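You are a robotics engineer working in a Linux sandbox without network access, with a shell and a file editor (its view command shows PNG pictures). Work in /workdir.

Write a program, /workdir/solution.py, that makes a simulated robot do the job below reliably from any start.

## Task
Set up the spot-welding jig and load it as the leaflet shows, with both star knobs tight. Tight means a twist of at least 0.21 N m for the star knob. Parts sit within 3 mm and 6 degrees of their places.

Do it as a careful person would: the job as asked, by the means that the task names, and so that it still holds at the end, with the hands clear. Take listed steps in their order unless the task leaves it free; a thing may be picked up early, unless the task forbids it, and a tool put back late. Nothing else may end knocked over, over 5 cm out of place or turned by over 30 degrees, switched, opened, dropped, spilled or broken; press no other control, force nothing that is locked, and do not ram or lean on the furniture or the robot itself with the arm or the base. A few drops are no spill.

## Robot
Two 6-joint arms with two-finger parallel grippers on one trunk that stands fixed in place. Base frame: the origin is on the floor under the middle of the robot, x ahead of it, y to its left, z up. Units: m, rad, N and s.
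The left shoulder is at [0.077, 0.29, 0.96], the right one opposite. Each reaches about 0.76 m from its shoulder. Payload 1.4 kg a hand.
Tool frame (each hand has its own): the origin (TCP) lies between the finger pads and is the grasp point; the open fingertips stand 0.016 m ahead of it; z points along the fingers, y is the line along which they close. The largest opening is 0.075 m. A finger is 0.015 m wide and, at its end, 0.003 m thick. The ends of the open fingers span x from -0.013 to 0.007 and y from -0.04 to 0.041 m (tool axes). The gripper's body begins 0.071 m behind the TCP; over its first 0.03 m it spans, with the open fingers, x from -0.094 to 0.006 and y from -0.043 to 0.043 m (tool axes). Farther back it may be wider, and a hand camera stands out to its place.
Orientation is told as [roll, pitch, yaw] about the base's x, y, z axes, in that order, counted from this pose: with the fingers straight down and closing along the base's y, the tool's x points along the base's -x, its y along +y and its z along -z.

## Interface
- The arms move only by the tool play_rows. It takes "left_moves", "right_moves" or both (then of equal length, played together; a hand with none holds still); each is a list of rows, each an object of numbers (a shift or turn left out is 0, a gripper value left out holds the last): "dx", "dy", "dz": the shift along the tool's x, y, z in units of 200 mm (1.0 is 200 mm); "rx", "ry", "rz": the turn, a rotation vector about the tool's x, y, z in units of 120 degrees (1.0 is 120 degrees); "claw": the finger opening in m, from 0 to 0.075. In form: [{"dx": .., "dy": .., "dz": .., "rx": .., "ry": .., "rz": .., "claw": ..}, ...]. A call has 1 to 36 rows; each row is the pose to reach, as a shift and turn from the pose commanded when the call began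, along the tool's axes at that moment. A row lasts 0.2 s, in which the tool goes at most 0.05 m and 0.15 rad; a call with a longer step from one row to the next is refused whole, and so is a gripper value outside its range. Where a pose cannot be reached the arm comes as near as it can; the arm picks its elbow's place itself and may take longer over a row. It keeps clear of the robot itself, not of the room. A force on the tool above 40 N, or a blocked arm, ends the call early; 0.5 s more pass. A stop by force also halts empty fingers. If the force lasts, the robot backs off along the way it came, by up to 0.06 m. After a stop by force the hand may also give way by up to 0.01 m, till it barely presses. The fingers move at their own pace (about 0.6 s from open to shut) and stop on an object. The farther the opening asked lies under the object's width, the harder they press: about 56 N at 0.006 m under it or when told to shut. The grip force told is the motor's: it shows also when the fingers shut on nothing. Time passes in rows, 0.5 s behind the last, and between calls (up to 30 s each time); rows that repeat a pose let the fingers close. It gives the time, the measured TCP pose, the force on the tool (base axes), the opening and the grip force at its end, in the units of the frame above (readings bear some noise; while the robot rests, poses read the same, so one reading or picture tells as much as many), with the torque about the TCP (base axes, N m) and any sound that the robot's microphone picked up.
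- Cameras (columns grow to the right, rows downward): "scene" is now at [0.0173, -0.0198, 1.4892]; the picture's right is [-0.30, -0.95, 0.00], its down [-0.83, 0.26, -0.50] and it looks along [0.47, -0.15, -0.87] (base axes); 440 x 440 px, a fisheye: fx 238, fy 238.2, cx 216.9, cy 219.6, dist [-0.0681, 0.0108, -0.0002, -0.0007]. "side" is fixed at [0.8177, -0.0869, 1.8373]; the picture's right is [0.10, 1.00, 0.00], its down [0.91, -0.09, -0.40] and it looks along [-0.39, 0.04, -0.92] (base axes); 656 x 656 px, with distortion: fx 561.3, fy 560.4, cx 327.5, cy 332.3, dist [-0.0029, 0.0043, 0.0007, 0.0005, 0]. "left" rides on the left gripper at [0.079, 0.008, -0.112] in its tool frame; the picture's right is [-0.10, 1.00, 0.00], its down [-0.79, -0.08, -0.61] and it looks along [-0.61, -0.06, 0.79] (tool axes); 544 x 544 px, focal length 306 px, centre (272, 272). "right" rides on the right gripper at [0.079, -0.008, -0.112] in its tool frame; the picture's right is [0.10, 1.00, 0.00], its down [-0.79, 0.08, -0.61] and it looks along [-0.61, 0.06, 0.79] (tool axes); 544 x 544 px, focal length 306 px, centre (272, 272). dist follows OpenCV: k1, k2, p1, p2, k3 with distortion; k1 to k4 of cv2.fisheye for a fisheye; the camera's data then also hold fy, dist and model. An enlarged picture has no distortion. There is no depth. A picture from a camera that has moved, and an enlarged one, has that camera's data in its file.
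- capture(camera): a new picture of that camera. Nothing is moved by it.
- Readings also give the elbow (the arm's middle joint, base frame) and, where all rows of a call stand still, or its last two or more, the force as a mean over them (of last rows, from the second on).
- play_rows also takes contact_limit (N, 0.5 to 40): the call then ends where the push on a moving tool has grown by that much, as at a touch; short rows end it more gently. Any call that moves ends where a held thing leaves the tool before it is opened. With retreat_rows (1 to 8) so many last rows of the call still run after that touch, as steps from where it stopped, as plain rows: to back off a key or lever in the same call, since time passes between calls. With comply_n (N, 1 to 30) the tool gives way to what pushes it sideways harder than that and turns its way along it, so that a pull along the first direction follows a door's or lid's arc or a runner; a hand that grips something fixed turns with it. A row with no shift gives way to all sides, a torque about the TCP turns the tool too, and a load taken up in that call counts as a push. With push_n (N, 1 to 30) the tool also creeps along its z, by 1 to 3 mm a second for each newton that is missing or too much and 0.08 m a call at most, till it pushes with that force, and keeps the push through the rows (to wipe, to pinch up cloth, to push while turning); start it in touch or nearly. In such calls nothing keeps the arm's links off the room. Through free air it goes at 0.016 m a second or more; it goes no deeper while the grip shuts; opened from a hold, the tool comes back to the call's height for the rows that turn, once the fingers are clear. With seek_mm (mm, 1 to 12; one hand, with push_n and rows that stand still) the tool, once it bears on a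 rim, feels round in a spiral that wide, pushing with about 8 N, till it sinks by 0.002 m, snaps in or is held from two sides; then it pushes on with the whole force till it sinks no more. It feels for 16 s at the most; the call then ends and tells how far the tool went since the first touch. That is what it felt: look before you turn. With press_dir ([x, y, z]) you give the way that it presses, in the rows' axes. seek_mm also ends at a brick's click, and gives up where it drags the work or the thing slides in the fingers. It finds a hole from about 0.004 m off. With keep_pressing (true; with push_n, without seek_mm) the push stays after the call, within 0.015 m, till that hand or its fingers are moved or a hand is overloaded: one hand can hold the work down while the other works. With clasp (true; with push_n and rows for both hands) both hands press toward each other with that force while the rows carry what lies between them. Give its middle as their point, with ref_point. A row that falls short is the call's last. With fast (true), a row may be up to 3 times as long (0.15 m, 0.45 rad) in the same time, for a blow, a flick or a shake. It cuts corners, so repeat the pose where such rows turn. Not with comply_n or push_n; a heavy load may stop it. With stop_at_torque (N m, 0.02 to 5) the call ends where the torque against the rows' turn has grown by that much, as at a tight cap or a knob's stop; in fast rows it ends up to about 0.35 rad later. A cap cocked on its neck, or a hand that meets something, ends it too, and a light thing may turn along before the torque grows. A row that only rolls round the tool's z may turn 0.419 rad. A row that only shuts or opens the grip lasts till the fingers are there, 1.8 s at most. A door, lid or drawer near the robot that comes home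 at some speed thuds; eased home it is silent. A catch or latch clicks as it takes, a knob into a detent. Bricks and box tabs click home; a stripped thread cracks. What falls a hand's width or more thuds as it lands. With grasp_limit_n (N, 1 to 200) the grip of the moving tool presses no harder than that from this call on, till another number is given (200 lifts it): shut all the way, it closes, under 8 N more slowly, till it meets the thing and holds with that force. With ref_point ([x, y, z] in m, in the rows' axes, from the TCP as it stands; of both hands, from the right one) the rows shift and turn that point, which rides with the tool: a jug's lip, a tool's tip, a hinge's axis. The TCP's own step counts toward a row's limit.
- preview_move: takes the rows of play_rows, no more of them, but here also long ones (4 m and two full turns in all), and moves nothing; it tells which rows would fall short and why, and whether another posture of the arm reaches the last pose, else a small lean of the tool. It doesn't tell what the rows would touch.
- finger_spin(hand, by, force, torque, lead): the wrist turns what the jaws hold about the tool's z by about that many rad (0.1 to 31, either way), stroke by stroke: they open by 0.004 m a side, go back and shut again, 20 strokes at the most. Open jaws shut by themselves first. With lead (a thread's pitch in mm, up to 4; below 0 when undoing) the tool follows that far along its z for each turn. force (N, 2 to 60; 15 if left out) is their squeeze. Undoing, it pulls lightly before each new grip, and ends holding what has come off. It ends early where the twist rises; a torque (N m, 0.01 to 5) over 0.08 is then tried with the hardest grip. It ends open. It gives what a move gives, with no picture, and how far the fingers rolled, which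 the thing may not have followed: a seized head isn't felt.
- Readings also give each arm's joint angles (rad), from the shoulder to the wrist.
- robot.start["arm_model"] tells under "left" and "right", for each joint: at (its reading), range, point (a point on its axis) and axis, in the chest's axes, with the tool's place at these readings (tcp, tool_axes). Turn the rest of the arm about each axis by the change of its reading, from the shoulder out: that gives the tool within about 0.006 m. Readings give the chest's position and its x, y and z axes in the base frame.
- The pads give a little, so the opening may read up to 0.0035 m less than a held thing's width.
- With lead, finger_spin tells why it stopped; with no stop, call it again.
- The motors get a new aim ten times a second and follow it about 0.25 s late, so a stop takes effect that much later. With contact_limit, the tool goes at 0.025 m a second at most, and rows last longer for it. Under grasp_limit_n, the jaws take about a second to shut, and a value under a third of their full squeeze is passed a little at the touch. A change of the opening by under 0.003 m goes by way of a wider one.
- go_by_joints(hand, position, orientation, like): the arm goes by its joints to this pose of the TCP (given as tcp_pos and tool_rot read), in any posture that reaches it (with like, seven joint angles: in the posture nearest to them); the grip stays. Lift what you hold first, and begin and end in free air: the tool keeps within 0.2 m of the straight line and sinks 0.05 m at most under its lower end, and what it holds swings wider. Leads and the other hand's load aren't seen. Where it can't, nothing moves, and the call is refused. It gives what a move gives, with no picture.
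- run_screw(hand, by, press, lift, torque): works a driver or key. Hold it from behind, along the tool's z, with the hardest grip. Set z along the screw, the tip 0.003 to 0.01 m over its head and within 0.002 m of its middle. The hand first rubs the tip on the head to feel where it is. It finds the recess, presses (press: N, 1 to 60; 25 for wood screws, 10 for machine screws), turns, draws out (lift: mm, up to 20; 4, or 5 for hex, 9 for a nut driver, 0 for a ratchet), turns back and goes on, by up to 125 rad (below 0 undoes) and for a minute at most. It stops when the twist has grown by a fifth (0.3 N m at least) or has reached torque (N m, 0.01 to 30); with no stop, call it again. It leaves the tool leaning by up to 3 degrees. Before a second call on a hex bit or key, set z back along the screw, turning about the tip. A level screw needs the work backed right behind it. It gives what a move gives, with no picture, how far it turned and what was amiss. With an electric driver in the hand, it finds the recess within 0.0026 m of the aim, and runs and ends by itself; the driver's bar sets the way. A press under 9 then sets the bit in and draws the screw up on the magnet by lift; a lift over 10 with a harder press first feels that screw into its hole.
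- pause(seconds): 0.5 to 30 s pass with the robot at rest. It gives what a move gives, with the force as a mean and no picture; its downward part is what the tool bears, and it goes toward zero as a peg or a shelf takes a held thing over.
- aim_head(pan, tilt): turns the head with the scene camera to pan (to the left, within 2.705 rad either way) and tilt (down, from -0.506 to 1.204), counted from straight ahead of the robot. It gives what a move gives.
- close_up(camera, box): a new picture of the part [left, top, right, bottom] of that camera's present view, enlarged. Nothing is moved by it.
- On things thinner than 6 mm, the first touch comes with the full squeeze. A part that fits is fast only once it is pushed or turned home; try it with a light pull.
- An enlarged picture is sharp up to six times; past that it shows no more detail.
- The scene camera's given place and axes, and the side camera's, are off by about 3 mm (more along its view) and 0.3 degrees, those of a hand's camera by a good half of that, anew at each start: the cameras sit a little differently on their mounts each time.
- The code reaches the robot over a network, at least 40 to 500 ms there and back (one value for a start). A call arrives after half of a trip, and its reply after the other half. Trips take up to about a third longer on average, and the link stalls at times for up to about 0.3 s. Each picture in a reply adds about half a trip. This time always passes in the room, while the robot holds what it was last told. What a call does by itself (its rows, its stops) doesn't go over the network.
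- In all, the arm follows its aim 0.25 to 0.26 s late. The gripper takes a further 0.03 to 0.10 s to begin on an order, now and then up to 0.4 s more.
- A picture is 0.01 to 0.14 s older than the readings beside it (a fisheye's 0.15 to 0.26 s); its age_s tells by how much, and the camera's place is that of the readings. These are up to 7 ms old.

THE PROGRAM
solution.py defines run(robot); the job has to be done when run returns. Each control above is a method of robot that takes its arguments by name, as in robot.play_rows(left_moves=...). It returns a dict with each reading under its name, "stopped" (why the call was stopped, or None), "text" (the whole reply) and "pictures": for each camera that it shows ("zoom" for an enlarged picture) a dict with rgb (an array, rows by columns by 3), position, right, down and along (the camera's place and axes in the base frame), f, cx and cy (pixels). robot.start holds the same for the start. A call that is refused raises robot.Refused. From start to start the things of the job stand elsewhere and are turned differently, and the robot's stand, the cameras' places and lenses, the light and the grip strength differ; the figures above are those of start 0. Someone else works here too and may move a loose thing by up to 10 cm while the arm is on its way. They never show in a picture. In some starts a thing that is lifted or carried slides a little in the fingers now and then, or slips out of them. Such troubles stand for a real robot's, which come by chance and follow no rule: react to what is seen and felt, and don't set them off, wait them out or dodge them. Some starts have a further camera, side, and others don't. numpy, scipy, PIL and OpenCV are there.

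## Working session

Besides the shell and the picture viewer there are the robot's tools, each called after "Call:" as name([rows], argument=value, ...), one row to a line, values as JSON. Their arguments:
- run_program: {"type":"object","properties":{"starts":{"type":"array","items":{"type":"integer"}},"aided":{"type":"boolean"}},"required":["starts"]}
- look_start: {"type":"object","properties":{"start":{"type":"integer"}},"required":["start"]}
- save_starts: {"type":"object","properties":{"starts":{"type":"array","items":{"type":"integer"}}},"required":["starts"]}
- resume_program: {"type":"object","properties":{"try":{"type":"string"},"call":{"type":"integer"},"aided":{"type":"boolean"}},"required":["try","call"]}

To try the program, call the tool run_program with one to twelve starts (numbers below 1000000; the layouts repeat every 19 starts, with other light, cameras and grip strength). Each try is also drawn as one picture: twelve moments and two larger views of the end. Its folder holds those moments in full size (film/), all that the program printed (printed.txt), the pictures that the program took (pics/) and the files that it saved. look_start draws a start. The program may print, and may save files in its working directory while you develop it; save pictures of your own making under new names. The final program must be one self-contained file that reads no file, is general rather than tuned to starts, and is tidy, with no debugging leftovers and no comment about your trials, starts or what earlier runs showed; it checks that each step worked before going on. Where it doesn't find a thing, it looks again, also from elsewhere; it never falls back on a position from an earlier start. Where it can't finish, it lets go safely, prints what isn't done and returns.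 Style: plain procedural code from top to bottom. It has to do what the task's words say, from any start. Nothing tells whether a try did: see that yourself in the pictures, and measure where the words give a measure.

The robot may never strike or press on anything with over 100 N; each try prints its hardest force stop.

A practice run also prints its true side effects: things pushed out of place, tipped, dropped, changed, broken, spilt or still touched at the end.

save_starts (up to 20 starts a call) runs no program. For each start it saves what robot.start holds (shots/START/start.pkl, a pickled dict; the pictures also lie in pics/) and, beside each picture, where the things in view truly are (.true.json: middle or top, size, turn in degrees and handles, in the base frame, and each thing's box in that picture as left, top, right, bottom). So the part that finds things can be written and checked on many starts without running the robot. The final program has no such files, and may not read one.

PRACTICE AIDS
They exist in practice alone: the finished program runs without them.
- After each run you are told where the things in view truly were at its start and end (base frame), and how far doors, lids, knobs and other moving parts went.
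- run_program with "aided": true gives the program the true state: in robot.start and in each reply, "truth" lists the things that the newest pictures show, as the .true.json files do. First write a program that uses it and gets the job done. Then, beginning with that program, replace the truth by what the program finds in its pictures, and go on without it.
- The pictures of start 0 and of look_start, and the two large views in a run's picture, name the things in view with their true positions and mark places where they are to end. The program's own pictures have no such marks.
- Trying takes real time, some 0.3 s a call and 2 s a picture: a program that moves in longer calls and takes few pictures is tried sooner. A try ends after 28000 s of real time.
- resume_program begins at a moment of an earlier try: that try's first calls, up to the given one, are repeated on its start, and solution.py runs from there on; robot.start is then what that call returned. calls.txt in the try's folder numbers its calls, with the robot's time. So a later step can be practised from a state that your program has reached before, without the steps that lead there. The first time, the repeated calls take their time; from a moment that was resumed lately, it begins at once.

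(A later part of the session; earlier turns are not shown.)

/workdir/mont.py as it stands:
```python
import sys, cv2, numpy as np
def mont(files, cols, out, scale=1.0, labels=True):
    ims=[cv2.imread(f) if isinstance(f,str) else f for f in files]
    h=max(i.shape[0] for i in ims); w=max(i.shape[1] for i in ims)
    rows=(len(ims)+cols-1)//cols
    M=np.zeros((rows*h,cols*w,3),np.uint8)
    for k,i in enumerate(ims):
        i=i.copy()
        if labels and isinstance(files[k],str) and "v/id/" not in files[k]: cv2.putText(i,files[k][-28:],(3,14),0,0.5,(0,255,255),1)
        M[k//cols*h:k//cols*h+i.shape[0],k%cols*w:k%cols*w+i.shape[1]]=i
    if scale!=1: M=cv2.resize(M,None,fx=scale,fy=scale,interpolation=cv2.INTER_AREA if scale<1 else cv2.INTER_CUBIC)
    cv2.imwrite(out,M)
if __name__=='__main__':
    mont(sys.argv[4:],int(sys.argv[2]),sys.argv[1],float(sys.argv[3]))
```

View /workdir/runs/028_start1012/film.png

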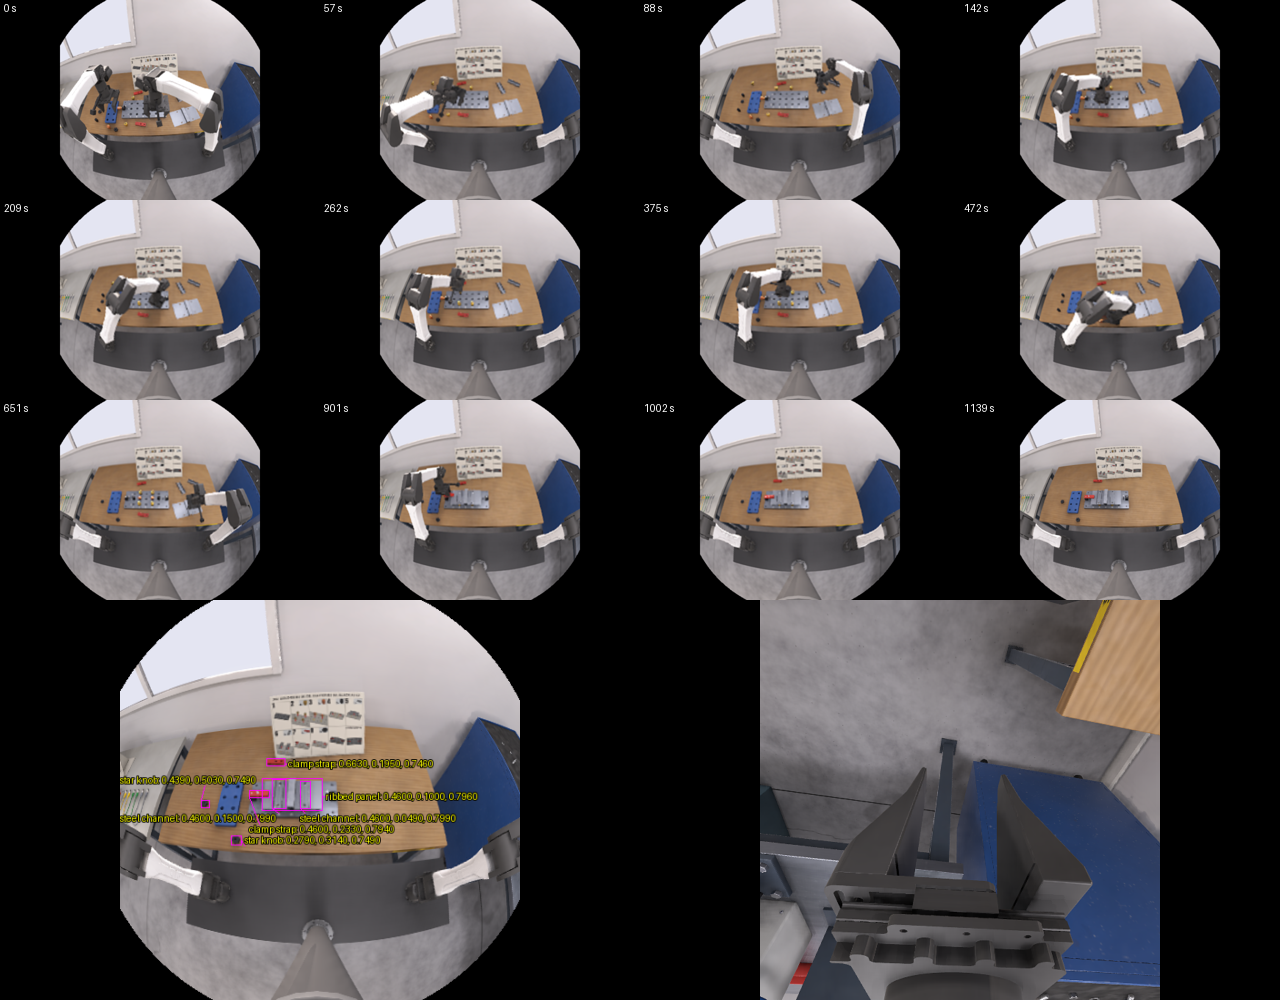

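```bash
cd /workdir; cat src/p7_act.py
```

```text
# ---------------------------------------------------------------- moving the arms over the table

def travel(arm, T, load=(), claw=None):
    """Goes to T, passing close over whatever is in the way, and round what is tall."""
    regain(arm)
    gap = max(finger_gap(arm), claw or 0)
    points = np.vstack([body_skin(arm, gap), finger_skin(gap)[::3], np.reshape(load, (-1, 3))])
    start, end = joints_now(arm), joints_for(arm, T)[0]
    straight = true_pose(arm, np.array([start] + joint_path(arm, start, end, 0.025, 0.1)), arm.errors)
    index = np.arange(len(straight))
    apart = np.maximum(np.abs(index[:, None] - index) - 1, 0)
    bulge = np.clip(np.minimum(index, index[::-1]) / 3, 0, 1)[:, None] * inward(arm, straight)
    ways = []
    for pull in (0, 0.03, 0.06, 0.1, -0.04):
        poses = frame(pull * bulge) @ straight
        need = (0.028 - clearance(poses, points, 20)).clip(0, 0.12)
        lift = (need - 0.012 * apart).max(1)
        q, slack = joints_for(arm, over(arm, poses, lift))
        q = q.clip(arm.limits[:, 0] + 0.02, arm.limits[:, 1] - 0.02)
        tight = (0.012 - clearance(true_pose(arm, q, arm.errors), points, 10)).clip(0, 0.03)
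        ways.append((lift.mean() + abs(pull) / 4 + 20 * tight.sum() + 2 * (0.03 - slack).clip(0, 0.03).sum(), q))
    q = braced(arm, min(ways, key=lambda way: way[0])[1])
    path = joint_path(arm, aimed(arm), q[0], 0.02) + eased(q) + joint_path(arm, q[-1], braced(arm, end), 0.02)
    return play(arm, path + path[-1:], claw)


def park(arm):
    """Swings the arm aside, out of the head's view and the other arm's way."""
    a = 85 * DEG * arm.side
    T = tool_pose(arm.base * (1, 1, 0) + (0.255 * np.cos(a), 0.255 * np.sin(a), 0.99), a, 0.0)
    for _ in range(3):
        if arm.parked:
            return
        arm.parked = travel(arm, T) if job.heights else play(arm, [solve(arm, T)[0]])
        if arm.sightings:
            calibrate(arm)


def viewpoints(arm, points, lowest):
    """Poses in free air from which the hand's camera looks down on these points, and the share that each shows."""
    spread = RANDOM.uniform((-0.3, -0.4, lowest, -2.3, -0.5), (0.15, 0.4, 0.2, 2.3, 0.8), (8000, 5))
    poses = tool_pose(np.r_[points[:, :2].mean(0), job.plate[2, 3]] + spread[:, :3], spread[:, 3], spread[:, 4])
    seen = apply(inv(poses @ arm.mount), points)
    u, v = seen[..., 0] / np.abs(seen[..., 2]), seen[..., 1] / np.abs(seen[..., 2])
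    shown = ((np.abs(u) < 0.8) & (v > -0.8) & (v < -0.1) & (seen[..., 2] > 0) & (seen[..., 2] < 0.36)).mean(1)
    good = (solve(arm, poses)[1] > 0.17) & (shown > 0.4) & (poses[:, 0, 3] > 0.25)
    good[good] = clearance(poses[good], np.vstack([body_skin(arm, 0.075), finger_skin(0.075)]) * 1.25, 20) > 0.035
    return poses[good], shown[good]


def sight_jig(arm, view, load=()):
    """The jig's pose as the hand's camera sees it, or None. The panel hides the posts even if they seem higher."""
    posts = [part for part in job.parts if part.seated and part.kind in POSTS]
    others = [part for part in job.parts if part not in posts and part is not job.held]
    covers = [(part.shape, lifted(part.T, 3 * MM)) for part in others if part.seated and part.kind == "panel"]
    hidden = solids_of(things(others)[1:] + covers + list(load))
    items = [(sh, inv(job.plate) @ T) for sh, T in things(posts)]
    wrist, rough = frame(apply(view.tool, -arm.tcp)), len(arm.sightings) < 2
    for wide in (1, 1, 1.5) if rough else (0.15, 0.4):
        sigma, shrinks = doubt(12, 10, 2.5, 2.5) * wide, (10, 7, 5, 3, 2) if wide > 0.3 else (3, 2)
        start = search(PLATE, job.plate, [view], wrist, sigma, shrinks, hidden + solids_of(things(posts)[1:]),
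                       4000 if rough else 600)[0]
        fit = refine(items, job.plate, [view], frame(view.tool[:3, 3]), sigma, start, hidden)
        if fit.share > 0.7 and fit.count > 60:
            note_sighting(arm, view, fit)
            return fit.T
    return None


def learn_arm(arm):
    """Calibrates an arm by looking at the plate from several postures."""
    poses, novelty = viewpoints(arm, apply(job.plate, PLATE.edges[::20, :3]), 0.13)
    q = solve(arm, poses)[0] * (2, 2, 1, 1, 1.5, 0.7)
    for _ in range(min(9, len(poses))):
        if len(arm.sightings) >= 5:
            break
        i = novelty.argmax()
        novelty = np.minimum(norm(q - q[i]), novelty if arm.sightings else np.inf)
        if travel(arm, poses[i], claw=0.075) and sight_jig(arm, hand_view(arm)) is not None:
            calibrate(arm)
    park(arm)


# ---------------------------------------------------------------- taking and setting down a part

def best_fit(part, view, pivot, guesses, hidden=()):
    """Fits the part near each of the guesses (a pose and its doubt); a later one has to explain clearly more."""
    best, most = None, 0
    for T, sigma in guesses:
        shrinks = (5, 3, 2) if sigma[:3].max() < 5 * MM else (8, 5, 3, 2)
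        found = search(part.shape, T, [view], pivot, sigma, shrinks, hidden, 800)[0]
        for start in (T, found):
            fit = refine([(part.shape, np.eye(4))], T, [view], pivot, sigma, start, hidden)
            merit = fit.share ** 1.5 * fit.extent ** 0.6
            if fit.share > 0.62 and fit.extent > 20 and merit > 1.08 * most:
                best, most = fit.T, merit
    return best


# Parts whose outline is much alike either way up, and the turn that swaps the two ends of their body.
OVERTURNS = {kind: frame(Z * z * MM) @ turn(X, np.pi) for kind, z in (("knob", 25), ("copper", 56), ("black", 56))}


def wrong_way_up(kind, T, view):
    """Whether a part that was fitted at T has its other end toward the camera.

    A knob's top is plain, unlike the face with the hub, and a post's spigot shows by its edges if seen aslant.
    """
    sh, facing = SHAPES[kind], unit(view.T[:3, 3] - T[:3, 3]) @ T[:3, 2]
    if kind not in OVERTURNS or abs(facing) < 0.5 or (kind in POSTS and abs(facing) > 0.95):
        return False
    T = T @ OVERTURNS[kind] if facing > 0 else T
    if kind == "knob":
        radii = np.arange(6, 12.6, 0.5)
        rings = apply(T, drum(0, 0, [(r, 7) for r in radii], 36) * MM)
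        pixels = project(view, rings).reshape(len(radii), -1, 2).astype(np.float32)
        light = np.log(cv2.remap(view.soft, pixels, None, cv2.INTER_CUBIC, borderMode=cv2.BORDER_REPLICATE).mean(2))
        foot = np.median(np.polyfit(radii, light, 1, full=True)[1]) / len(radii) > 0.016 ** 2
    else:
        T = refine([(sh, np.eye(4))], T, [view], frame(centre_of(sh, T)), doubt(1, 1, 1, 1)).T
        edges = outline(sh, T, view)
        foot = match(edges[edges[:, 2] < 14 * MM], T[None], view, 1)[0] > 0.28
    return foot == (facing > 0)


def look_at(arm, part, T):
    """The pose of a resting part, fitted near T in a new picture of the hand's camera; None if it isn't there so."""
    tilt, yaw = 0.4 if np.abs(T[2, :3]).max() > 0.999 else 3, 2.5 * turnable(part)
    guesses = [(T, doubt(3, 1.5, tilt, yaw)), (T, doubt(9, 4.5, tilt, yaw))]
    if part.kind == "knob":
        guesses.append((T, doubt(2, 3, tilt, 15)))
    view = hand_view(arm)
    seen = best_fit(part, view, frame(centre_of(part.shape, T)), guesses, solids_of(things(others_than(part))))
    return None if seen is None or wrong_way_up(part.kind, seen, view) else seen


def in_hand(part, view, *helds):
    """The part's pose in the tool's frame, fitted near the poses held, allowing for a slide; None if it is gone."""
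    firm, slid, swung = np.repeat((MM, DEG), 3) * [(1.5, 1, 1.2, 0.8, 1, 0.8), (5, 1.5, 6, 2, 7, 2),
                                                   (6, 2, 8, 4, 20, 4)]
    for sigmas in ((firm, slid), (swung, swung)):
        T = best_fit(part, view, view.tool, [(view.tool @ held, sigma) for sigma in sigmas for held in helds])
        if T is not None:
            return inv(view.tool) @ T
    return None


def holding(pick):
    return job.held is not None and abs(finger_gap(pick.arm) - pick.grasp.width) < 6 * MM


def let_go(arm, gap):
    """Stops pressing, opens the fingers and rises clear of the part; a finger that is under it is drawn out first."""
    job.held = None
    play(arm, joint_path(arm, aimed(arm), joints_now(arm), 0.01))
    set_fingers(arm, gap)
    T = where(arm)
    if abs(T[2, 1]) > 0.3:
        way = np.outer(np.linspace(4, 32, 8) * MM, unit(Z - T[2, 1] * T[:3, 1]))
        play(arm, joints_for(arm, frame(way) @ T)[0])
    rise(arm, HOVER)


def approach(pick, part):
    """Brings the open hand over the part, guided by its camera; gives the part's pose, or None."""
    arm, T = pick.arm, pick.T
    if not travel(arm, over(arm, T @ pick.G, HOVER), claw=pick.gap):
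        return None
    for _ in range(4):
        seen = look_at(arm, part, T)
        if seen is not None:
            shift, T = norm(offset(seen @ pick.G, T @ pick.G)[:3]), seen
            if norm(offset(T, pick.T)[:3]) > 25 * MM or joints_for(arm, T @ pick.G)[1] < 0:
                break
            if shift < 4 * MM:
                return T
        if not settle(arm, over(arm, T @ pick.G, HOVER - 8 * MM), 0.01):
            break
    return None


def grip(pick, part):
    """Closes the fingers on the part, and notes the pose in which it was seen; False if they don't hold it."""
    arm, T = pick.arm, approach(pick, part)
    if T is None:
        return False
    pick.T, tool = T, T @ pick.G
    path = run_in(arm, over(arm, tool, 30 * MM), aimed(arm)) + upright_path(arm, tool, 30 * MM, 1 * MM, 4 * MM)
    if not play(arm, path + path[-1:]) or offset(where(arm), tool)[2] > 6 * MM:
        return False
    if norm(offset(where(arm), tool)[:3]) > 2.5 * MM:
        settle(arm, tool, 2 * MM, 2)
    set_fingers(arm, 0, 5)
    job.held = part
    return holding(pick)


def put_back(pick):
    """Lowers the hand, which hovers where it gripped, with what it holds."""
    path = upright_path(pick.arm, pick.T @ pick.G, HOVER, 0, 4 * MM)
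    play(pick.arm, path + path[-1:])


def take(pick, part):
    """Grips the part and lifts it; gives its pose in the tool's frame, or None."""
    if not grip(pick, part):
        return None
    arm, seen = pick.arm, inv(where(pick.arm)) @ pick.T
    helds = [frame(offset(seen, inv(pick.G))[:3] * (1, 0, 1)) @ inv(pick.grasp.G)]
    if pick.G is not pick.grasp.G:
        helds.append(seen)
    held = in_hand(part, hand_view(arm), *helds) if rise(arm, HOVER) and holding(pick) else None
    if held is None and holding(pick):
        put_back(pick)
    return held


def best_put(hop, held, places, purpose):
    """Of these places and their likenesses, the one that the part as it is held can best be put to.

    Failing that, a part that has swung in the fingers is set on the table as it hangs.
    """
    poses = (places[:, None] @ likenesses(hop.part, purpose)).reshape(-1, 4, 4)
    swung = poses @ hop.pick.grasp.G @ held
    sunk = job.table - apply(swung, hop.part.shape.corners)[..., 2].min(-1)
    for options in [poses] + [frame(np.outer(sunk.clip(0), Z)) @ swung] * (purpose != "seat"):
        cost = holding_costs(hop.pick.arm, hop.part.kind, lifted(options, 2 * MM), inv(held), hop.put.gap,
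                             purpose, -0.015)
        if np.isfinite(cost).any():
            return options[cost.argmin()]
    return None


def press_home(arm, tool, depth, feel=False):
    """Lowers the part over its pins or into its hole, and may feel around for them; gives the height that is left."""
    if not settle(arm, lifted(tool, depth + 4 * MM), 0.7 * MM if depth else 3 * MM, 4):
        return np.inf
    path = upright_path(arm, tool, depth + 4 * MM, max(depth - 5 * MM, 0), 1.5 * MM)
    path += upright_path(arm, tool, max(depth - 5 * MM, 0), -3 * MM, 3 * MM)
    play(arm, path + path[-1:])
    if feel and job.held and offset(where(arm), tool)[2] > 2.5 * MM:
        play(arm, [aimed(arm)] * 2, push_n=8, seek_mm=6, press_dir=(-arm.aim[2, :3]).tolist())
    return offset(where(arm), tool)[2]


# The camera judges distance worst, so each press is shifted along its line of sight; in mm.
PRESSES = {"knob": (-0.7, -2, 0.6, -0.7, -3, 1.8), **{kind: (0.5, 1.7, -0.7, 0.5) for kind in POSTS},
           **{kind: (0, 0, 0) for kind in ("panel", "channel", "strap")}}


def set_down(arm, kind, target, held, depth, press):
    """Lowers the part onto the target; False if it doesn't get there. A post that has entered its hole drops home."""
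    if not depth:
        return press_home(arm, target @ inv(held), 0) < 6 * MM
    sight = (target @ inv(held) @ arm.mount)[:3, 2]
    target = frame(sight * (1, 1, 0) * PRESSES[kind][press] * MM) @ target
    if kind == "knob":
        return press_home(arm, target @ inv(held), depth) < 6 * MM and start_thread(arm, target, inv(held))
    if kind in POSTS:
        return press_home(arm, target @ inv(held), depth, press == 3) < depth - 3 * MM
    return press_home(arm, target @ inv(held), depth, True) < 3 * MM


def put(hop, held, places, purpose, depth=0.0):
    """Carries the part to one of the places and sets it there, still in the grip.

    On the jig it sinks by depth over its guide. Gives the pose held, and the place, or None if it was missed.
    """
    arm, part, shift, press = hop.pick.arm, hop.part, np.eye(4), 0
    for _ in range(len(PRESSES[part.kind]) + 4):
        goal = best_put(hop, held, places, purpose)
        if goal is None or not holding(hop.pick) or press == len(PRESSES[part.kind]):
            break
        tool = shift @ goal @ inv(held)
        if (travel(arm, over(arm, tool, depth + 22 * MM), apply(held, part.shape.edges[::3, :3])) and holding(hop.pick)
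                and settle(arm, over(arm, tool, depth + 14 * MM), 2.5 * MM, 2)):
            view = hand_view(arm)
            seen = in_hand(part, view, held)
            held = held if seen is None else seen
            jig = sight_jig(arm, view, [(part.shape, view.tool @ held)]) if depth else None
            shift = shift if jig is None else jig @ inv(job.plate)
            change = offset(shift @ goal @ inv(held), tool)
            if (depth and seen is None) or norm(change[:3]) > 4 * MM or norm(change[3:]) > 2.5 * DEG:
                continue
            if set_down(arm, part.kind, shift @ goal, held, depth, press) and holding(hop.pick):
                return held, goal
            press += 1
        if holding(hop.pick):
            rise(arm, 30 * MM)
    return held, None


# ---------------------------------------------------------------- the knobs

THREAD = 1.25 * MM / (2 * np.pi)
TWIST = 0.45
KNOB_GAP = 48 * MM


def arc(arm, axis, G, start, end, sink=0.0):
    """Joint angles that turn the tool about the upright axis, and lower it by sink on the way."""
    share = np.linspace(0, 1, int(abs(end - start) / 0.12) + 2)[1:]
    poses = frame(-sink * share[:, None] * Z) @ axis @ turn(Z, start + (end - start) * share) @ G
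    return list(braced(arm, joints_for(arm, poses)[0]))


def start_thread(arm, axis, G):
    """Turns the knob that is pressed on its stud, and tells by a light pull whether the thread has taken it."""
< truncated lines 311-375 >
...and norm(job.whole[kind].spots - part.T[:3, 3]).min() > 5 * MM]
        odd &= changes(view, job.whole[kind]) & (silhouettes(view, things(moved)[1:], 2) == 0)
    else:
        odd &= silhouettes(view, things(job.parts), 4) == 0
    odd = cv2.morphologyEx(cv2.morphologyEx(odd.astype(np.uint8), cv2.MORPH_OPEN, disc(1)), cv2.MORPH_CLOSE, disc(5))
    count, labels = cv2.connectedComponents(odd)
    weights, table, found = job.colours[kind] + 0.1, cv2.dilate(job.top, disc(8)), []
    area = np.prod(np.ptp(SHAPES[kind].corners[:, :2], axis=0)) * (view.f / norm(view.T[:3, 3] - job.plate[:3, 3])) ** 2
    for blob in (labels == label for label in range(1, count)):
        pixel = np.average(np.argwhere(blob)[:, ::-1], 0, weights[blob])
        if 25 < blob.sum() < 8 * area and table[cell(on_level(view, pixel[None], job.table + 0.02)[0])]:
            found.append((min(weights[blob].sum(), area) * min(2 * area / blob.sum(), 1), pixel))
    return [pixel for _, pixel in sorted(found, key=lambda pair: -pair[0])]


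def dropped(sh, attitude, pixel):
    """Poses in which a thing of this attitude shows at the overview's pixel, on the table or on what lies there."""
    levels = job.table + np.arange(0.002, 0.11, 0.003)
    poses = frame(np.vstack([on_level(job.view, pixel[None], z) for z in levels])) @ attitude @ frame(-Z * sh.middle)
    lowest = (apply(poses, sh.corners)[..., 2].min(1) > job.table - 3 * MM).argmax()
    highest = (clearance(poses, np.vstack([sh.skin, sh.edges[:, :3]]), 2) > -2 * MM).argmax()
    return poses[lowest:max(lowest, highest) + 1][::-1]


def view_from_above(spot, size, slant):
    """A picture of this spot from the hand that sees it best at about this slant, or None."""
    points, options = spot + patch((-0.5, 0, 0.5), (-0.5, 0, 0.5), 0) * size, []
    for arm in calibrated():
        poses, shown = viewpoints(arm, points, 0.05)
        away = spot - (poses @ arm.mount)[:, :3, 3]
        aside = norm(away[:, :2]) + away[:, 2] * np.tan(slant)
        merits = shown - 2 * norm(away) - (3 + 8 * slant) * np.abs(aside) + RANDOM.normal(0, 0.03, len(poses))
        options += zip(merits, [arm] * len(poses), poses)
    if not options:
        return None
    _, arm, T = max(options, key=lambda option: option[0])
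    travel(arm, T, claw=0.075)
    view = hand_view(arm)
    view.zoom = 2
    park(arm)
    return view


def identify(kind, pixel, guesses):
    """Fits a part, any way up, near a pixel of the overview and in a picture from the hand; None if none is there."""
    sh, size = SHAPES[kind], np.ptp(SHAPES[kind].corners, axis=0).max()
    map_heights(job.parts, strange=False)
    spot = centre_of(sh, dropped(sh, np.eye(4), pixel)[0])
    rays = [dropped(sh, attitude, pixel) for attitude in FALLEN[kind]]
    cv2.circle(job.strange, [int(i) for i in cell(spot)[::-1]], int(size / 2 / CELL), spot[2] - job.table + 0.03, -1)
    map_heights(job.parts)
    close = view_from_above(spot, size + 0.04, 30 * DEG * (kind in OVERTURNS))
    if close is None:
        return None
    views, hidden = [job.view, close], solids_of(things(job.parts))
    colours = [job.colours[kind], colour_maps(close)[kind]]
    if kind in job.whole:
        colours[0] = colours[0] * (1 + changes(job.view, job.whole[kind])) / 2
    starts = [poses[agreement(sh, poses, views, 3, hidden, colours).argmax()] for poses in rays]
    sigma = doubt(size / MM / 12 + 2, 5, 9, 9)
    for shrinks, kept in (((4, 3, 2) if size > 0.07 else (2, 2, 1), 12), ((2, 1, 1), 5)):
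        found = [search(sh, T, views, frame(centre_of(sh, T)), sigma, shrinks, hidden, 400, colours) for T in starts]
        starts, sigma = [T for T, _ in sorted(found, key=lambda pair: -pair[1])[:kept]], sigma / 2
    best, most = None, 0.2
    for T in starts + [T for T in guesses if norm(centre_of(sh, T) - spot) < size / 2 + 0.025]:
        fit = refine([(sh, np.eye(4))], T, views, frame(centre_of(sh, T)), doubt(2, 2, 3, 3), hidden=hidden)
        merit = fit.share ** 2 * agreement(sh, fit.T[None], views, 1, hidden, colours)[0] * min(fit.count / 150, 1)
        known = any(norm(centre_of(part.shape, part.T) - centre_of(sh, fit.T)) < 8 * MM for part in job.parts)
        if fit.share > 0.6 and fit.count > 60 and merit > most and not known:
            best, most = fit.T, merit
    if best is None:
        return None
    if wrong_way_up(kind, best, close):
        T = best @ OVERTURNS[kind]
        best = refine([(sh, np.eye(4))], T, views, frame(centre_of(sh, T)), doubt(2, 5, 3, 3), hidden=hidden).T
    return lifted(best, max(job.table - apply(best, sh.corners)[:, 2].min(), 0))


def look_for(step):
    """Takes a close look at a part that is in doubt, or at the likeliest place of one that is lost."""
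    part = next((part for part in job.parts if part.kind == step.kind and not part.sure), None)
    job.parts = others_than(part)
    pixels, guesses = suspects(step.kind), list(open_slots(step))
    if part:
        outer = project(job.view, apply(part.T, part.shape.corners))
        pixels = [pixel for pixel in pixels if (pixel > outer.min(0) - 8).all() and (pixel < outer.max(0) + 8).all()]
        pixels, guesses = [*pixels[:1], project(job.view, centre_of(part.shape, part.T)[None])[0]], [part.T] + guesses
    T = identify(step.kind, pixels[step.searches % len(pixels)], guesses) if pixels else None
    step.searches += T is None
    if T is not None:
        part = part or new_part(step.kind, T, 0)
        part.T = T
    fit = part and reexamine(part, doubt(0.5, 0, 0, 0))
    if T is not None or (part and fit.share > 0.7):
        check_seat(part, part.T, open_slots(step))
        part.sure, part.rating = True, fit.rating
        job.parts.append(part)


# ---------------------------------------------------------------- the job

def slot(x, y, z, yaw=0):
    return frame(np.array((x, y, z)) * MM) @ turn(Z, yaw * DEG)


# The leaflet's steps: kind of part, its places on the plate, and how deep it goes over its guide.
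STEPS = [("gold", [slot(x, y, -14) for x in (-50, 50) for y in (-50, 50)], 14 * MM),
         ("copper", [slot(0, y, -14) for y in (-50, 50)], 14 * MM),
         ("black", [slot(0, y, -14) for y in (-100, 100)], 14 * MM),
         ("panel", [slot(0, 0, 28)], 14 * MM),
         ("channel", [slot(0, y, 29.2) for y in (-50, 50)], 13 * MM),
         ("strap", [slot(0, 133 * s, 29.2, 90 * s) for s in (-1, 1)], 22.5 * MM),
         ("knob", [slot(0, 136 * s, (KNOB_SEAT + KNOB_TRAVEL) / MM) for s in (-1, 1)], 2.6 * MM)]


def open_slots(step):
    seated = [part.T for part in job.parts if part.kind == step.kind and part.seated]
    return np.array([T for T in step.slots if all(norm(offset(T, other)[:2]) > 0.01 for other in seated)])


def slack_knobs():
    return [part for part in job.parts if part.kind == "knob" and part.seated and not part.tight]


def finished(step):
    return len(open_slots(step)) == 0 and not (step.kind == "knob" and slack_knobs())


def check_seat(part, seen, slots):
    """Notes whether the part, as it was seen, sits at one of these places. A knob may be anywhere on its stud."""
    part.seated, room = False, KNOB_TRAVEL * (part.kind == "knob")
    for place in slots if seen is not None else ():
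        poses = place @ likenesses(part, "seat")
        misses = offset(seen, poses)
        i = norm(misses[:, 3:]).argmin()
        sunk = np.clip(-misses[i, 2], 0, room)
        if norm(misses[i, :2]) < 4 * MM and abs(misses[i, 2] + sunk) < 4 * MM and norm(misses[i, 3:]) < 9 * DEG:
            part.seated, part.T = True, lifted(poses[i], -sunk)
    part.sure, part.tight = part.seated, part.tight and part.seated


def tighten(knob, slots):
    """Grips a knob that sits on its stud and screws it down.

    It is tight if the twist rose, and it was felt or is seen to be down.
    """
    map_heights(others_than(knob), knob)
    table = holds(knob, knob.T[None], ways_to_hold(USUAL_GRASPS["knob"]), "screw")
    if np.isinf(table.costs).all():
        knob.sure = False
        return
    pick, place = chosen(table, 0, table.costs[0].argmin()), slots[norm(offset(slots, knob.T)[:, :2]).argmin()]
    arm, job.handled = pick.arm, knob
    job.failures.append((arm.name, pick.T @ pick.G))
    if not grip(pick, knob):
        knob.sure = False
        let_go(arm, pick.gap)
        return
    seat = lifted(place, -KNOB_TRAVEL) @ turn(Z, heading(inv(place) @ where(arm) @ inv(pick.G)))
    jig = sight_jig(arm, hand_view(arm), [(knob.shape, pick.T)])
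    shift = np.eye(4) if jig is None else jig @ inv(job.plate)
    turned, height, stopped = screw_down(arm, shift @ seat, offset(knob.T, seat)[2], pick.G)
    let_go(arm, KNOB_GAP)
    knob.T = lifted(seat, max(height, 0)) @ turn(Z, turned)
    seen = look_at(arm, knob, knob.T)
    knob.tight = stopped and min(offset(T, seat)[2] for T in (knob.T, seen) if T is not None) < 2.5 * MM
    check_seat(knob, knob.T if knob.tight else seen, [place])


def set_aside(hop, held):
    """Sets a part that won't go to its place down on the table, or else back where it was taken."""
    arm, part = hop.pick.arm, hop.part
    held, goal = put(hop, held, free_places(part, RESTS[part.kind], 24), "stage")
    if goal is None and holding(hop.pick):
        travel(arm, over(arm, hop.pick.T @ hop.pick.G, HOVER), apply(held, part.shape.edges[::3, :3]))
        put_back(hop.pick)
    part.T, part.sure = hop.pick.T if goal is None else goal, False


def carry_out(hop, depth):
    """Makes one hop, and looks whether a part that was to be seated is so."""
    arm, part, purpose = hop.pick.arm, hop.part, hop.put.purpose
    job.handled, part.T = part, hop.pick.T
    map_heights(job.parts)
    held = take(hop.pick, part)
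    if held is None:
        job.failures.append((arm.name, part.T @ hop.pick.G))
        part.sure = False
        let_go(arm, hop.pick.gap)
        return
    map_heights(others_than(part))
    held, goal = put(hop, held, hop.put.T[None], purpose, depth * (purpose == "seat"))
    if goal is None and holding(hop.pick):
        job.failures.append((arm.name, hop.put.T @ hop.put.G))
        set_aside(hop, held)
    let_go(arm, hop.put.gap)
    if goal is not None:
        part.T, part.sure = goal, purpose != "tip" and abs(goal[2, 2] - hop.put.T[2, 2]) < 1e-3
        if purpose == "seat":
            check_seat(part, look_at(arm, part, goal), [goal])


def best_hop(parts, goals, purpose="seat"):
    for effort, enough in ((0, 6), (1, np.inf), (2, np.inf)):
        hops = [hop for hop in (plan_hop(part, goals, purpose, effort) for part in parts) if hop and hop.cost < enough]
        if hops:
            return min(hops, key=lambda hop: hop.cost)
    return None


def apart(part, other):
    outers = [apply(thing.T, np.vstack([thing.shape.skin, thing.shape.corners])) for thing in (part, other)]
    return norm(outers[0][:, None, :2] - outers[1][:, :2]).min()


def clearing_hop(parts, goals):
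    """A hop that sets aside a loose neighbour which keeps the hand from one of these parts, or None."""
    everything = job.parts
    for part in parts:
        loose = [other for other in others_than(part) if not other.seated and other.kind != "holder"]
        near = sorted((other for other in loose if apart(part, other) < 0.06), key=lambda other: apart(part, other))
        job.parts = [other for other in everything if other not in near]
        freed = near and best_hop([part], goals)
        job.parts = everything
        for other in near if freed else ():
            map_heights(job.parts)
            places = free_places(other, RESTS[other.kind], 24)
            places = places[norm(offset(places, part.T)[:, :2]) > 0.1 + other.shape.corners.max()]
            hop = best_hop([other], places, "stage") if len(places) else None
            if hop:
                return hop
    return None


def advance(step):
    """Does the next thing that this step needs; False if there is nothing that can be done."""
    parts = [part for part in job.parts if part.kind == step.kind]
    if (len(parts) < len(step.slots) and step.searches < 4) or not all(part.sure for part in parts):
        look_for(step)
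    elif step.kind == "knob" and slack_knobs():
        tighten(slack_knobs()[0], step.slots)
    else:
        loose, goals = [part for part in parts if not part.seated], open_slots(step)
        hop = (best_hop([part for part in loose if askew(part)], goals) or best_hop(loose, goals)
               or clearing_hop(loose, goals))
        if hop is None:
            return False
        carry_out(hop, step.depth)
    map_heights(job.parts)
    return True


def work(steps):
    """Goes on with the first step that is unfinished, till none is left or it has had its share of tries."""
    while not all(finished(step) for step in steps):
        step = next(step for step in steps if not finished(step))
        if step.tries > 6 * len(step.slots) + 12:
            return
        step.tries += 1
        if not advance(step):
            step.tries, step.searches = step.tries + 3, 0
            for part in job.parts:
                part.sure = part.sure and (part.seated or part.kind != step.kind)
            map_heights(job.parts)
            for arm in job.arms:
                learn_arm(arm)
        survey()


def give_up():
    """Sets down whatever a hand holds, and lets go."""
    for arm in [arm for arm in job.arms if not arm.parked]:
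        regain(arm)
        if job.held:
            T = where(arm)
            play(arm, upright_path(arm, T, 0, job.table + 0.02 - T[2, 3], 5 * MM), contact_limit=12)
        let_go(arm, min(finger_gap(arm) + 2 * FINGER_ROOM, 0.075))


def begin():
    """Finds the jig and the parts and calibrates the arms; False if the jig isn't found."""
    for tilt in (1.035, 0.9, 1.17):
        call("aim_head", pan=0.0, tilt=tilt)
        job.view = overview()
        if find_plate(job.view):
            job.audited = snapshot()
            survey()
            for arm in job.arms:
                learn_arm(arm)
            survey()
            return True
    return False


def run(robot):
    job.robot, job.reply, job.levelling = robot, robot.start, np.eye(4)
    job.lens = {key: robot.start["pictures"]["scene"][key] for key in ("f", "cx", "cy", "dist")}
    job.parts, job.failures, job.heights, job.whole, job.held, job.handled = [], [], {}, {}, None, None
    job.arms = [make_arm(name, robot.start) for name in ("left", "right")]
    if not begin():
        print("Nothing is done: the jig's plate was not found.")
        return
    steps = [Record(kind=kind, slots=job.plate @ np.array(slots), depth=depth, tries=0, searches=0)
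             for kind, slots, depth in STEPS]
    try:
        work(steps)
    except robot.Refused as refusal:
        print("The robot refused a move:", refusal)
        give_up()
    left = [step.kind for step in steps if not finished(step)]
    print("Not done: " + ", ".join(left) if left else "The jig is set up and loaded, and both knobs are tight.")
```

```bash
cd /workdir; ls runs/028_start1012/pics | grep png | tail -75 | tr '\n' ' '; sed -n 375,440p runs/028_start1012/calls.txt | awk '{printf "%s:%s:%s ",$1,$2,$4}'
```

```text
370_right.png 377_right.png 381_right.png 391_right.png 395_zoom.png 396_zoom.png 397_zoom.png 398_zoom.png 401_right.png 408_right.png 412_right.png 421_right.png 425_zoom.png 426_zoom.png 427_zoom.png 428_zoom.png 432_left.png 437_left.png 442_left.png 452_left.png 454_zoom.png 455_zoom.png 456_zoom.png 457_zoom.png 461_left.png 468_left.png 476_zoom.png 477_zoom.png 478_zoom.png 479_zoom.png 483_left.png 486_zoom.png 488_zoom.png 489_zoom.png 490_zoom.png 491_zoom.png 492_zoom.png 493_zoom.png 494_zoom.png 498_left.png 501_zoom.png 502_zoom.png 503_zoom.png 504_zoom.png 505_zoom.png 506_zoom.png 507_zoom.png 508_zoom.png 512_left.png 516_zoom.png 517_zoom.png 518_zoom.png 519_zoom.png 520_zoom.png 521_zoom.png 522_zoom.png 523_zoom.png 527_left.png 530_zoom.png 531_zoom.png 532_zoom.png 533_zoom.png 534_zoom.png 535_zoom.png 536_zoom.png 537_zoom.png 542_left.png 545_zoom.png 546_zoom.png 547_zoom.png 548_zoom.png 549_zoom.png 550_zoom.png 551_zoom.png 552_zoom.png 375:846.3:capture 376:854.5:play_rows 377:858.0:play_rows 378:858.3:close_up 379:858.6:close_up 380:858.9:close_up 381:859.1:close_up 382:873.0:play_rows 383:874.3:play_rows 384:875.5:pause 385:875.7:capture 386:879.7:play_rows 387:881.6:play_rows 388:884.1:play_rows 389:885.3:pause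 390:885.5:capture 391:893.7:play_rows 392:895.0:play_rows 393:897.2:play_rows 394:898.4:pause 395:898.6:capture 396:901.0:play_rows 397:903.3:play_rows 398:905.6:play_rows 399:909.3:play_rows 400:910.2:play_rows 401:911.9:play_rows 402:914.4:play_rows 403:915.6:pause 404:915.8:capture 405:922.9:play_rows 406:923.1:close_up 407:923.4:close_up 408:923.7:close_up 409:924.0:close_up 410:937.9:play_rows 411:940.8:play_rows 412:942.0:pause 413:942.2:capture 414:946.1:play_rows 415:948.4:play_rows 416:950.4:play_rows 417:952.9:play_rows 418:954.1:pause 419:954.4:capture 420:956.8:play_rows 421:957.7:play_rows 422:959.4:play_rows 423:961.9:play_rows 424:962.9:go_by_joints 425:970.8:play_rows 426:971.9:play_rows 427:972.2:close_up 428:972.4:close_up 429:972.7:close_up 430:973.0:close_up 431:982.6:play_rows 432:983.7:play_rows 433:984.9:pause 434:985.1:capture 435:993.2:play_rows 436:994.3:play_rows 437:1002.5:close_up 438:1002.7:close_up 439:1003.0:close_up 440:1003.3:close_up 
```

```bash
cd /workdir; P=runs/028_start1012/pics; python3 mont.py v/a.png 4 0.6 $P/461_left.png $P/468_left.png $P/483_left.png $P/498_left.png $P/512_left.png $P/527_left.png $P/542_left.png $P/549_zoom.png; sed -n 305,378p src/p7_act.py
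```

```text
    poses = frame(-sink * share[:, None] * Z) @ axis @ turn(Z, start + (end - start) * share) @ G
    return list(braced(arm, joints_for(arm, poses)[0]))


def start_thread(arm, axis, G):
    """Turns the knob that is pressed on its stud, and tells by a light pull whether the thread has taken it."""
    path = arc(arm, lifted(axis, -5 * MM), G, 0, -LOBE)
    play(arm, path + path[-1:], stop_at_torque=TWIST)
    regain(arm)
    rise(arm, 16 * MM)
    return offset(where(arm), axis @ G)[2] < 6 * MM


def regrip(arm, axis, G, start, end):
    """Opens the fingers, turns them about the knob and closes them again."""
    set_fingers(arm, KNOB_GAP, 3)
    regain(arm)
    tool = axis @ turn(Z, end) @ G
    for angle in (start, end, end):
        path = arc(arm, axis, G, angle, end)
        play(arm, path + path[-1:])
        learn_sag(arm, tool)
        if norm(offset(where(arm), tool)[:3]) < 2.5 * MM:
            break
    set_fingers(arm, 0, 1)


def screw_down(arm, seat, height, G):
    """Turns the gripped knob, this high over its seat, stroke by stroke till the twist stops a fresh grip at once.

    Gives its turn and its height as they were felt, and whether that stop came.
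    """
    angles = np.arange(-180, 181, 5) * DEG
    free = np.isfinite(sum(pose_costs(arm, lifted(seat, h) @ turn(Z, angles) @ G, KNOB_GAP, 0.01) for h in (0, height)))
    high = max(angles[36 + np.r_[free[36:], False].argmin() - 1], 0)
    low = min(angles[36 - np.r_[free[36::-1], False].argmin() + 1], -LOBE)
    stroke = np.clip((high - low + 0.01) // LOBE, 1, 3) * LOBE
    end, at, stops = (high + low - stroke) / 2, 0, 0
    while height > -3.5 * MM and stops < 5 and abs(finger_gap(arm) - SHAPES["knob"].width) < 5 * MM:
        regain(arm)
        path = arc(arm, lifted(seat, max(height, 0)), G, at, end, THREAD * (at - end))
        stopped = not play(arm, path, stop_at_torque=TWIST)
        turned = np.pi / 2 + wrapped(at - heading(inv(seat) @ where(arm) @ inv(G)) - np.pi / 2) if stopped else at - end
        height, at = height - THREAD * turned, at - turned
        if stops and turned < 25 * DEG and "torque" in str(job.reply["stopped"]):
            return at, height, True
        start = at + max((end + stroke + 0.01 - at) // LOBE, 0) * LOBE
        regrip(arm, lifted(seat, max(height, 0) + MM), G, at, start)
        at, stops = start, stops + stopped
    return at, height, False


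# ---------------------------------------------------------------- finding a part that fell or was moved

def lying(rolls, leans=(0,)):
    """Attitudes of a thing that is rolled about its length and may lean on something, at all headings."""
    return [turn(Z, yaw * DEG) @ turn(Y, lean * DEG) @ turn(X, roll * DEG)
            for roll in rolls for lean in leans for yaw in range(0, 360, 20)]


FALLEN = {"panel": lying([0], (0, 12)), "channel": lying((0, 90, 180), (0, 28)) + lying([90], [-28]),
          "strap": lying((0, 90), (0, 25, -25)), "knob": lying((0, 180))[::7] + lying((44, 90, 125)),
          **{kind: lying((0, 180))[::9] + lying((70, 90, 110)) for kind in POSTS}}


def suspects(kind):
    """Pixels of the overview at which a lost part of this kind may lie, the likeliest first."""
    view, odd = job.view, ~job.colours["wood"]
    if kind in job.whole:
        moved = [part for part in job.parts
                 if not part.seated and norm(job.whole[kind].spots - part.T[:3, 3]).min() > 5 * MM]
        odd &= changes(view, job.whole[kind]) & (silhouettes(view, things(moved)[1:], 2) == 0)
    else:
        odd &= silhouettes(view, things(job.parts), 4) == 0
```

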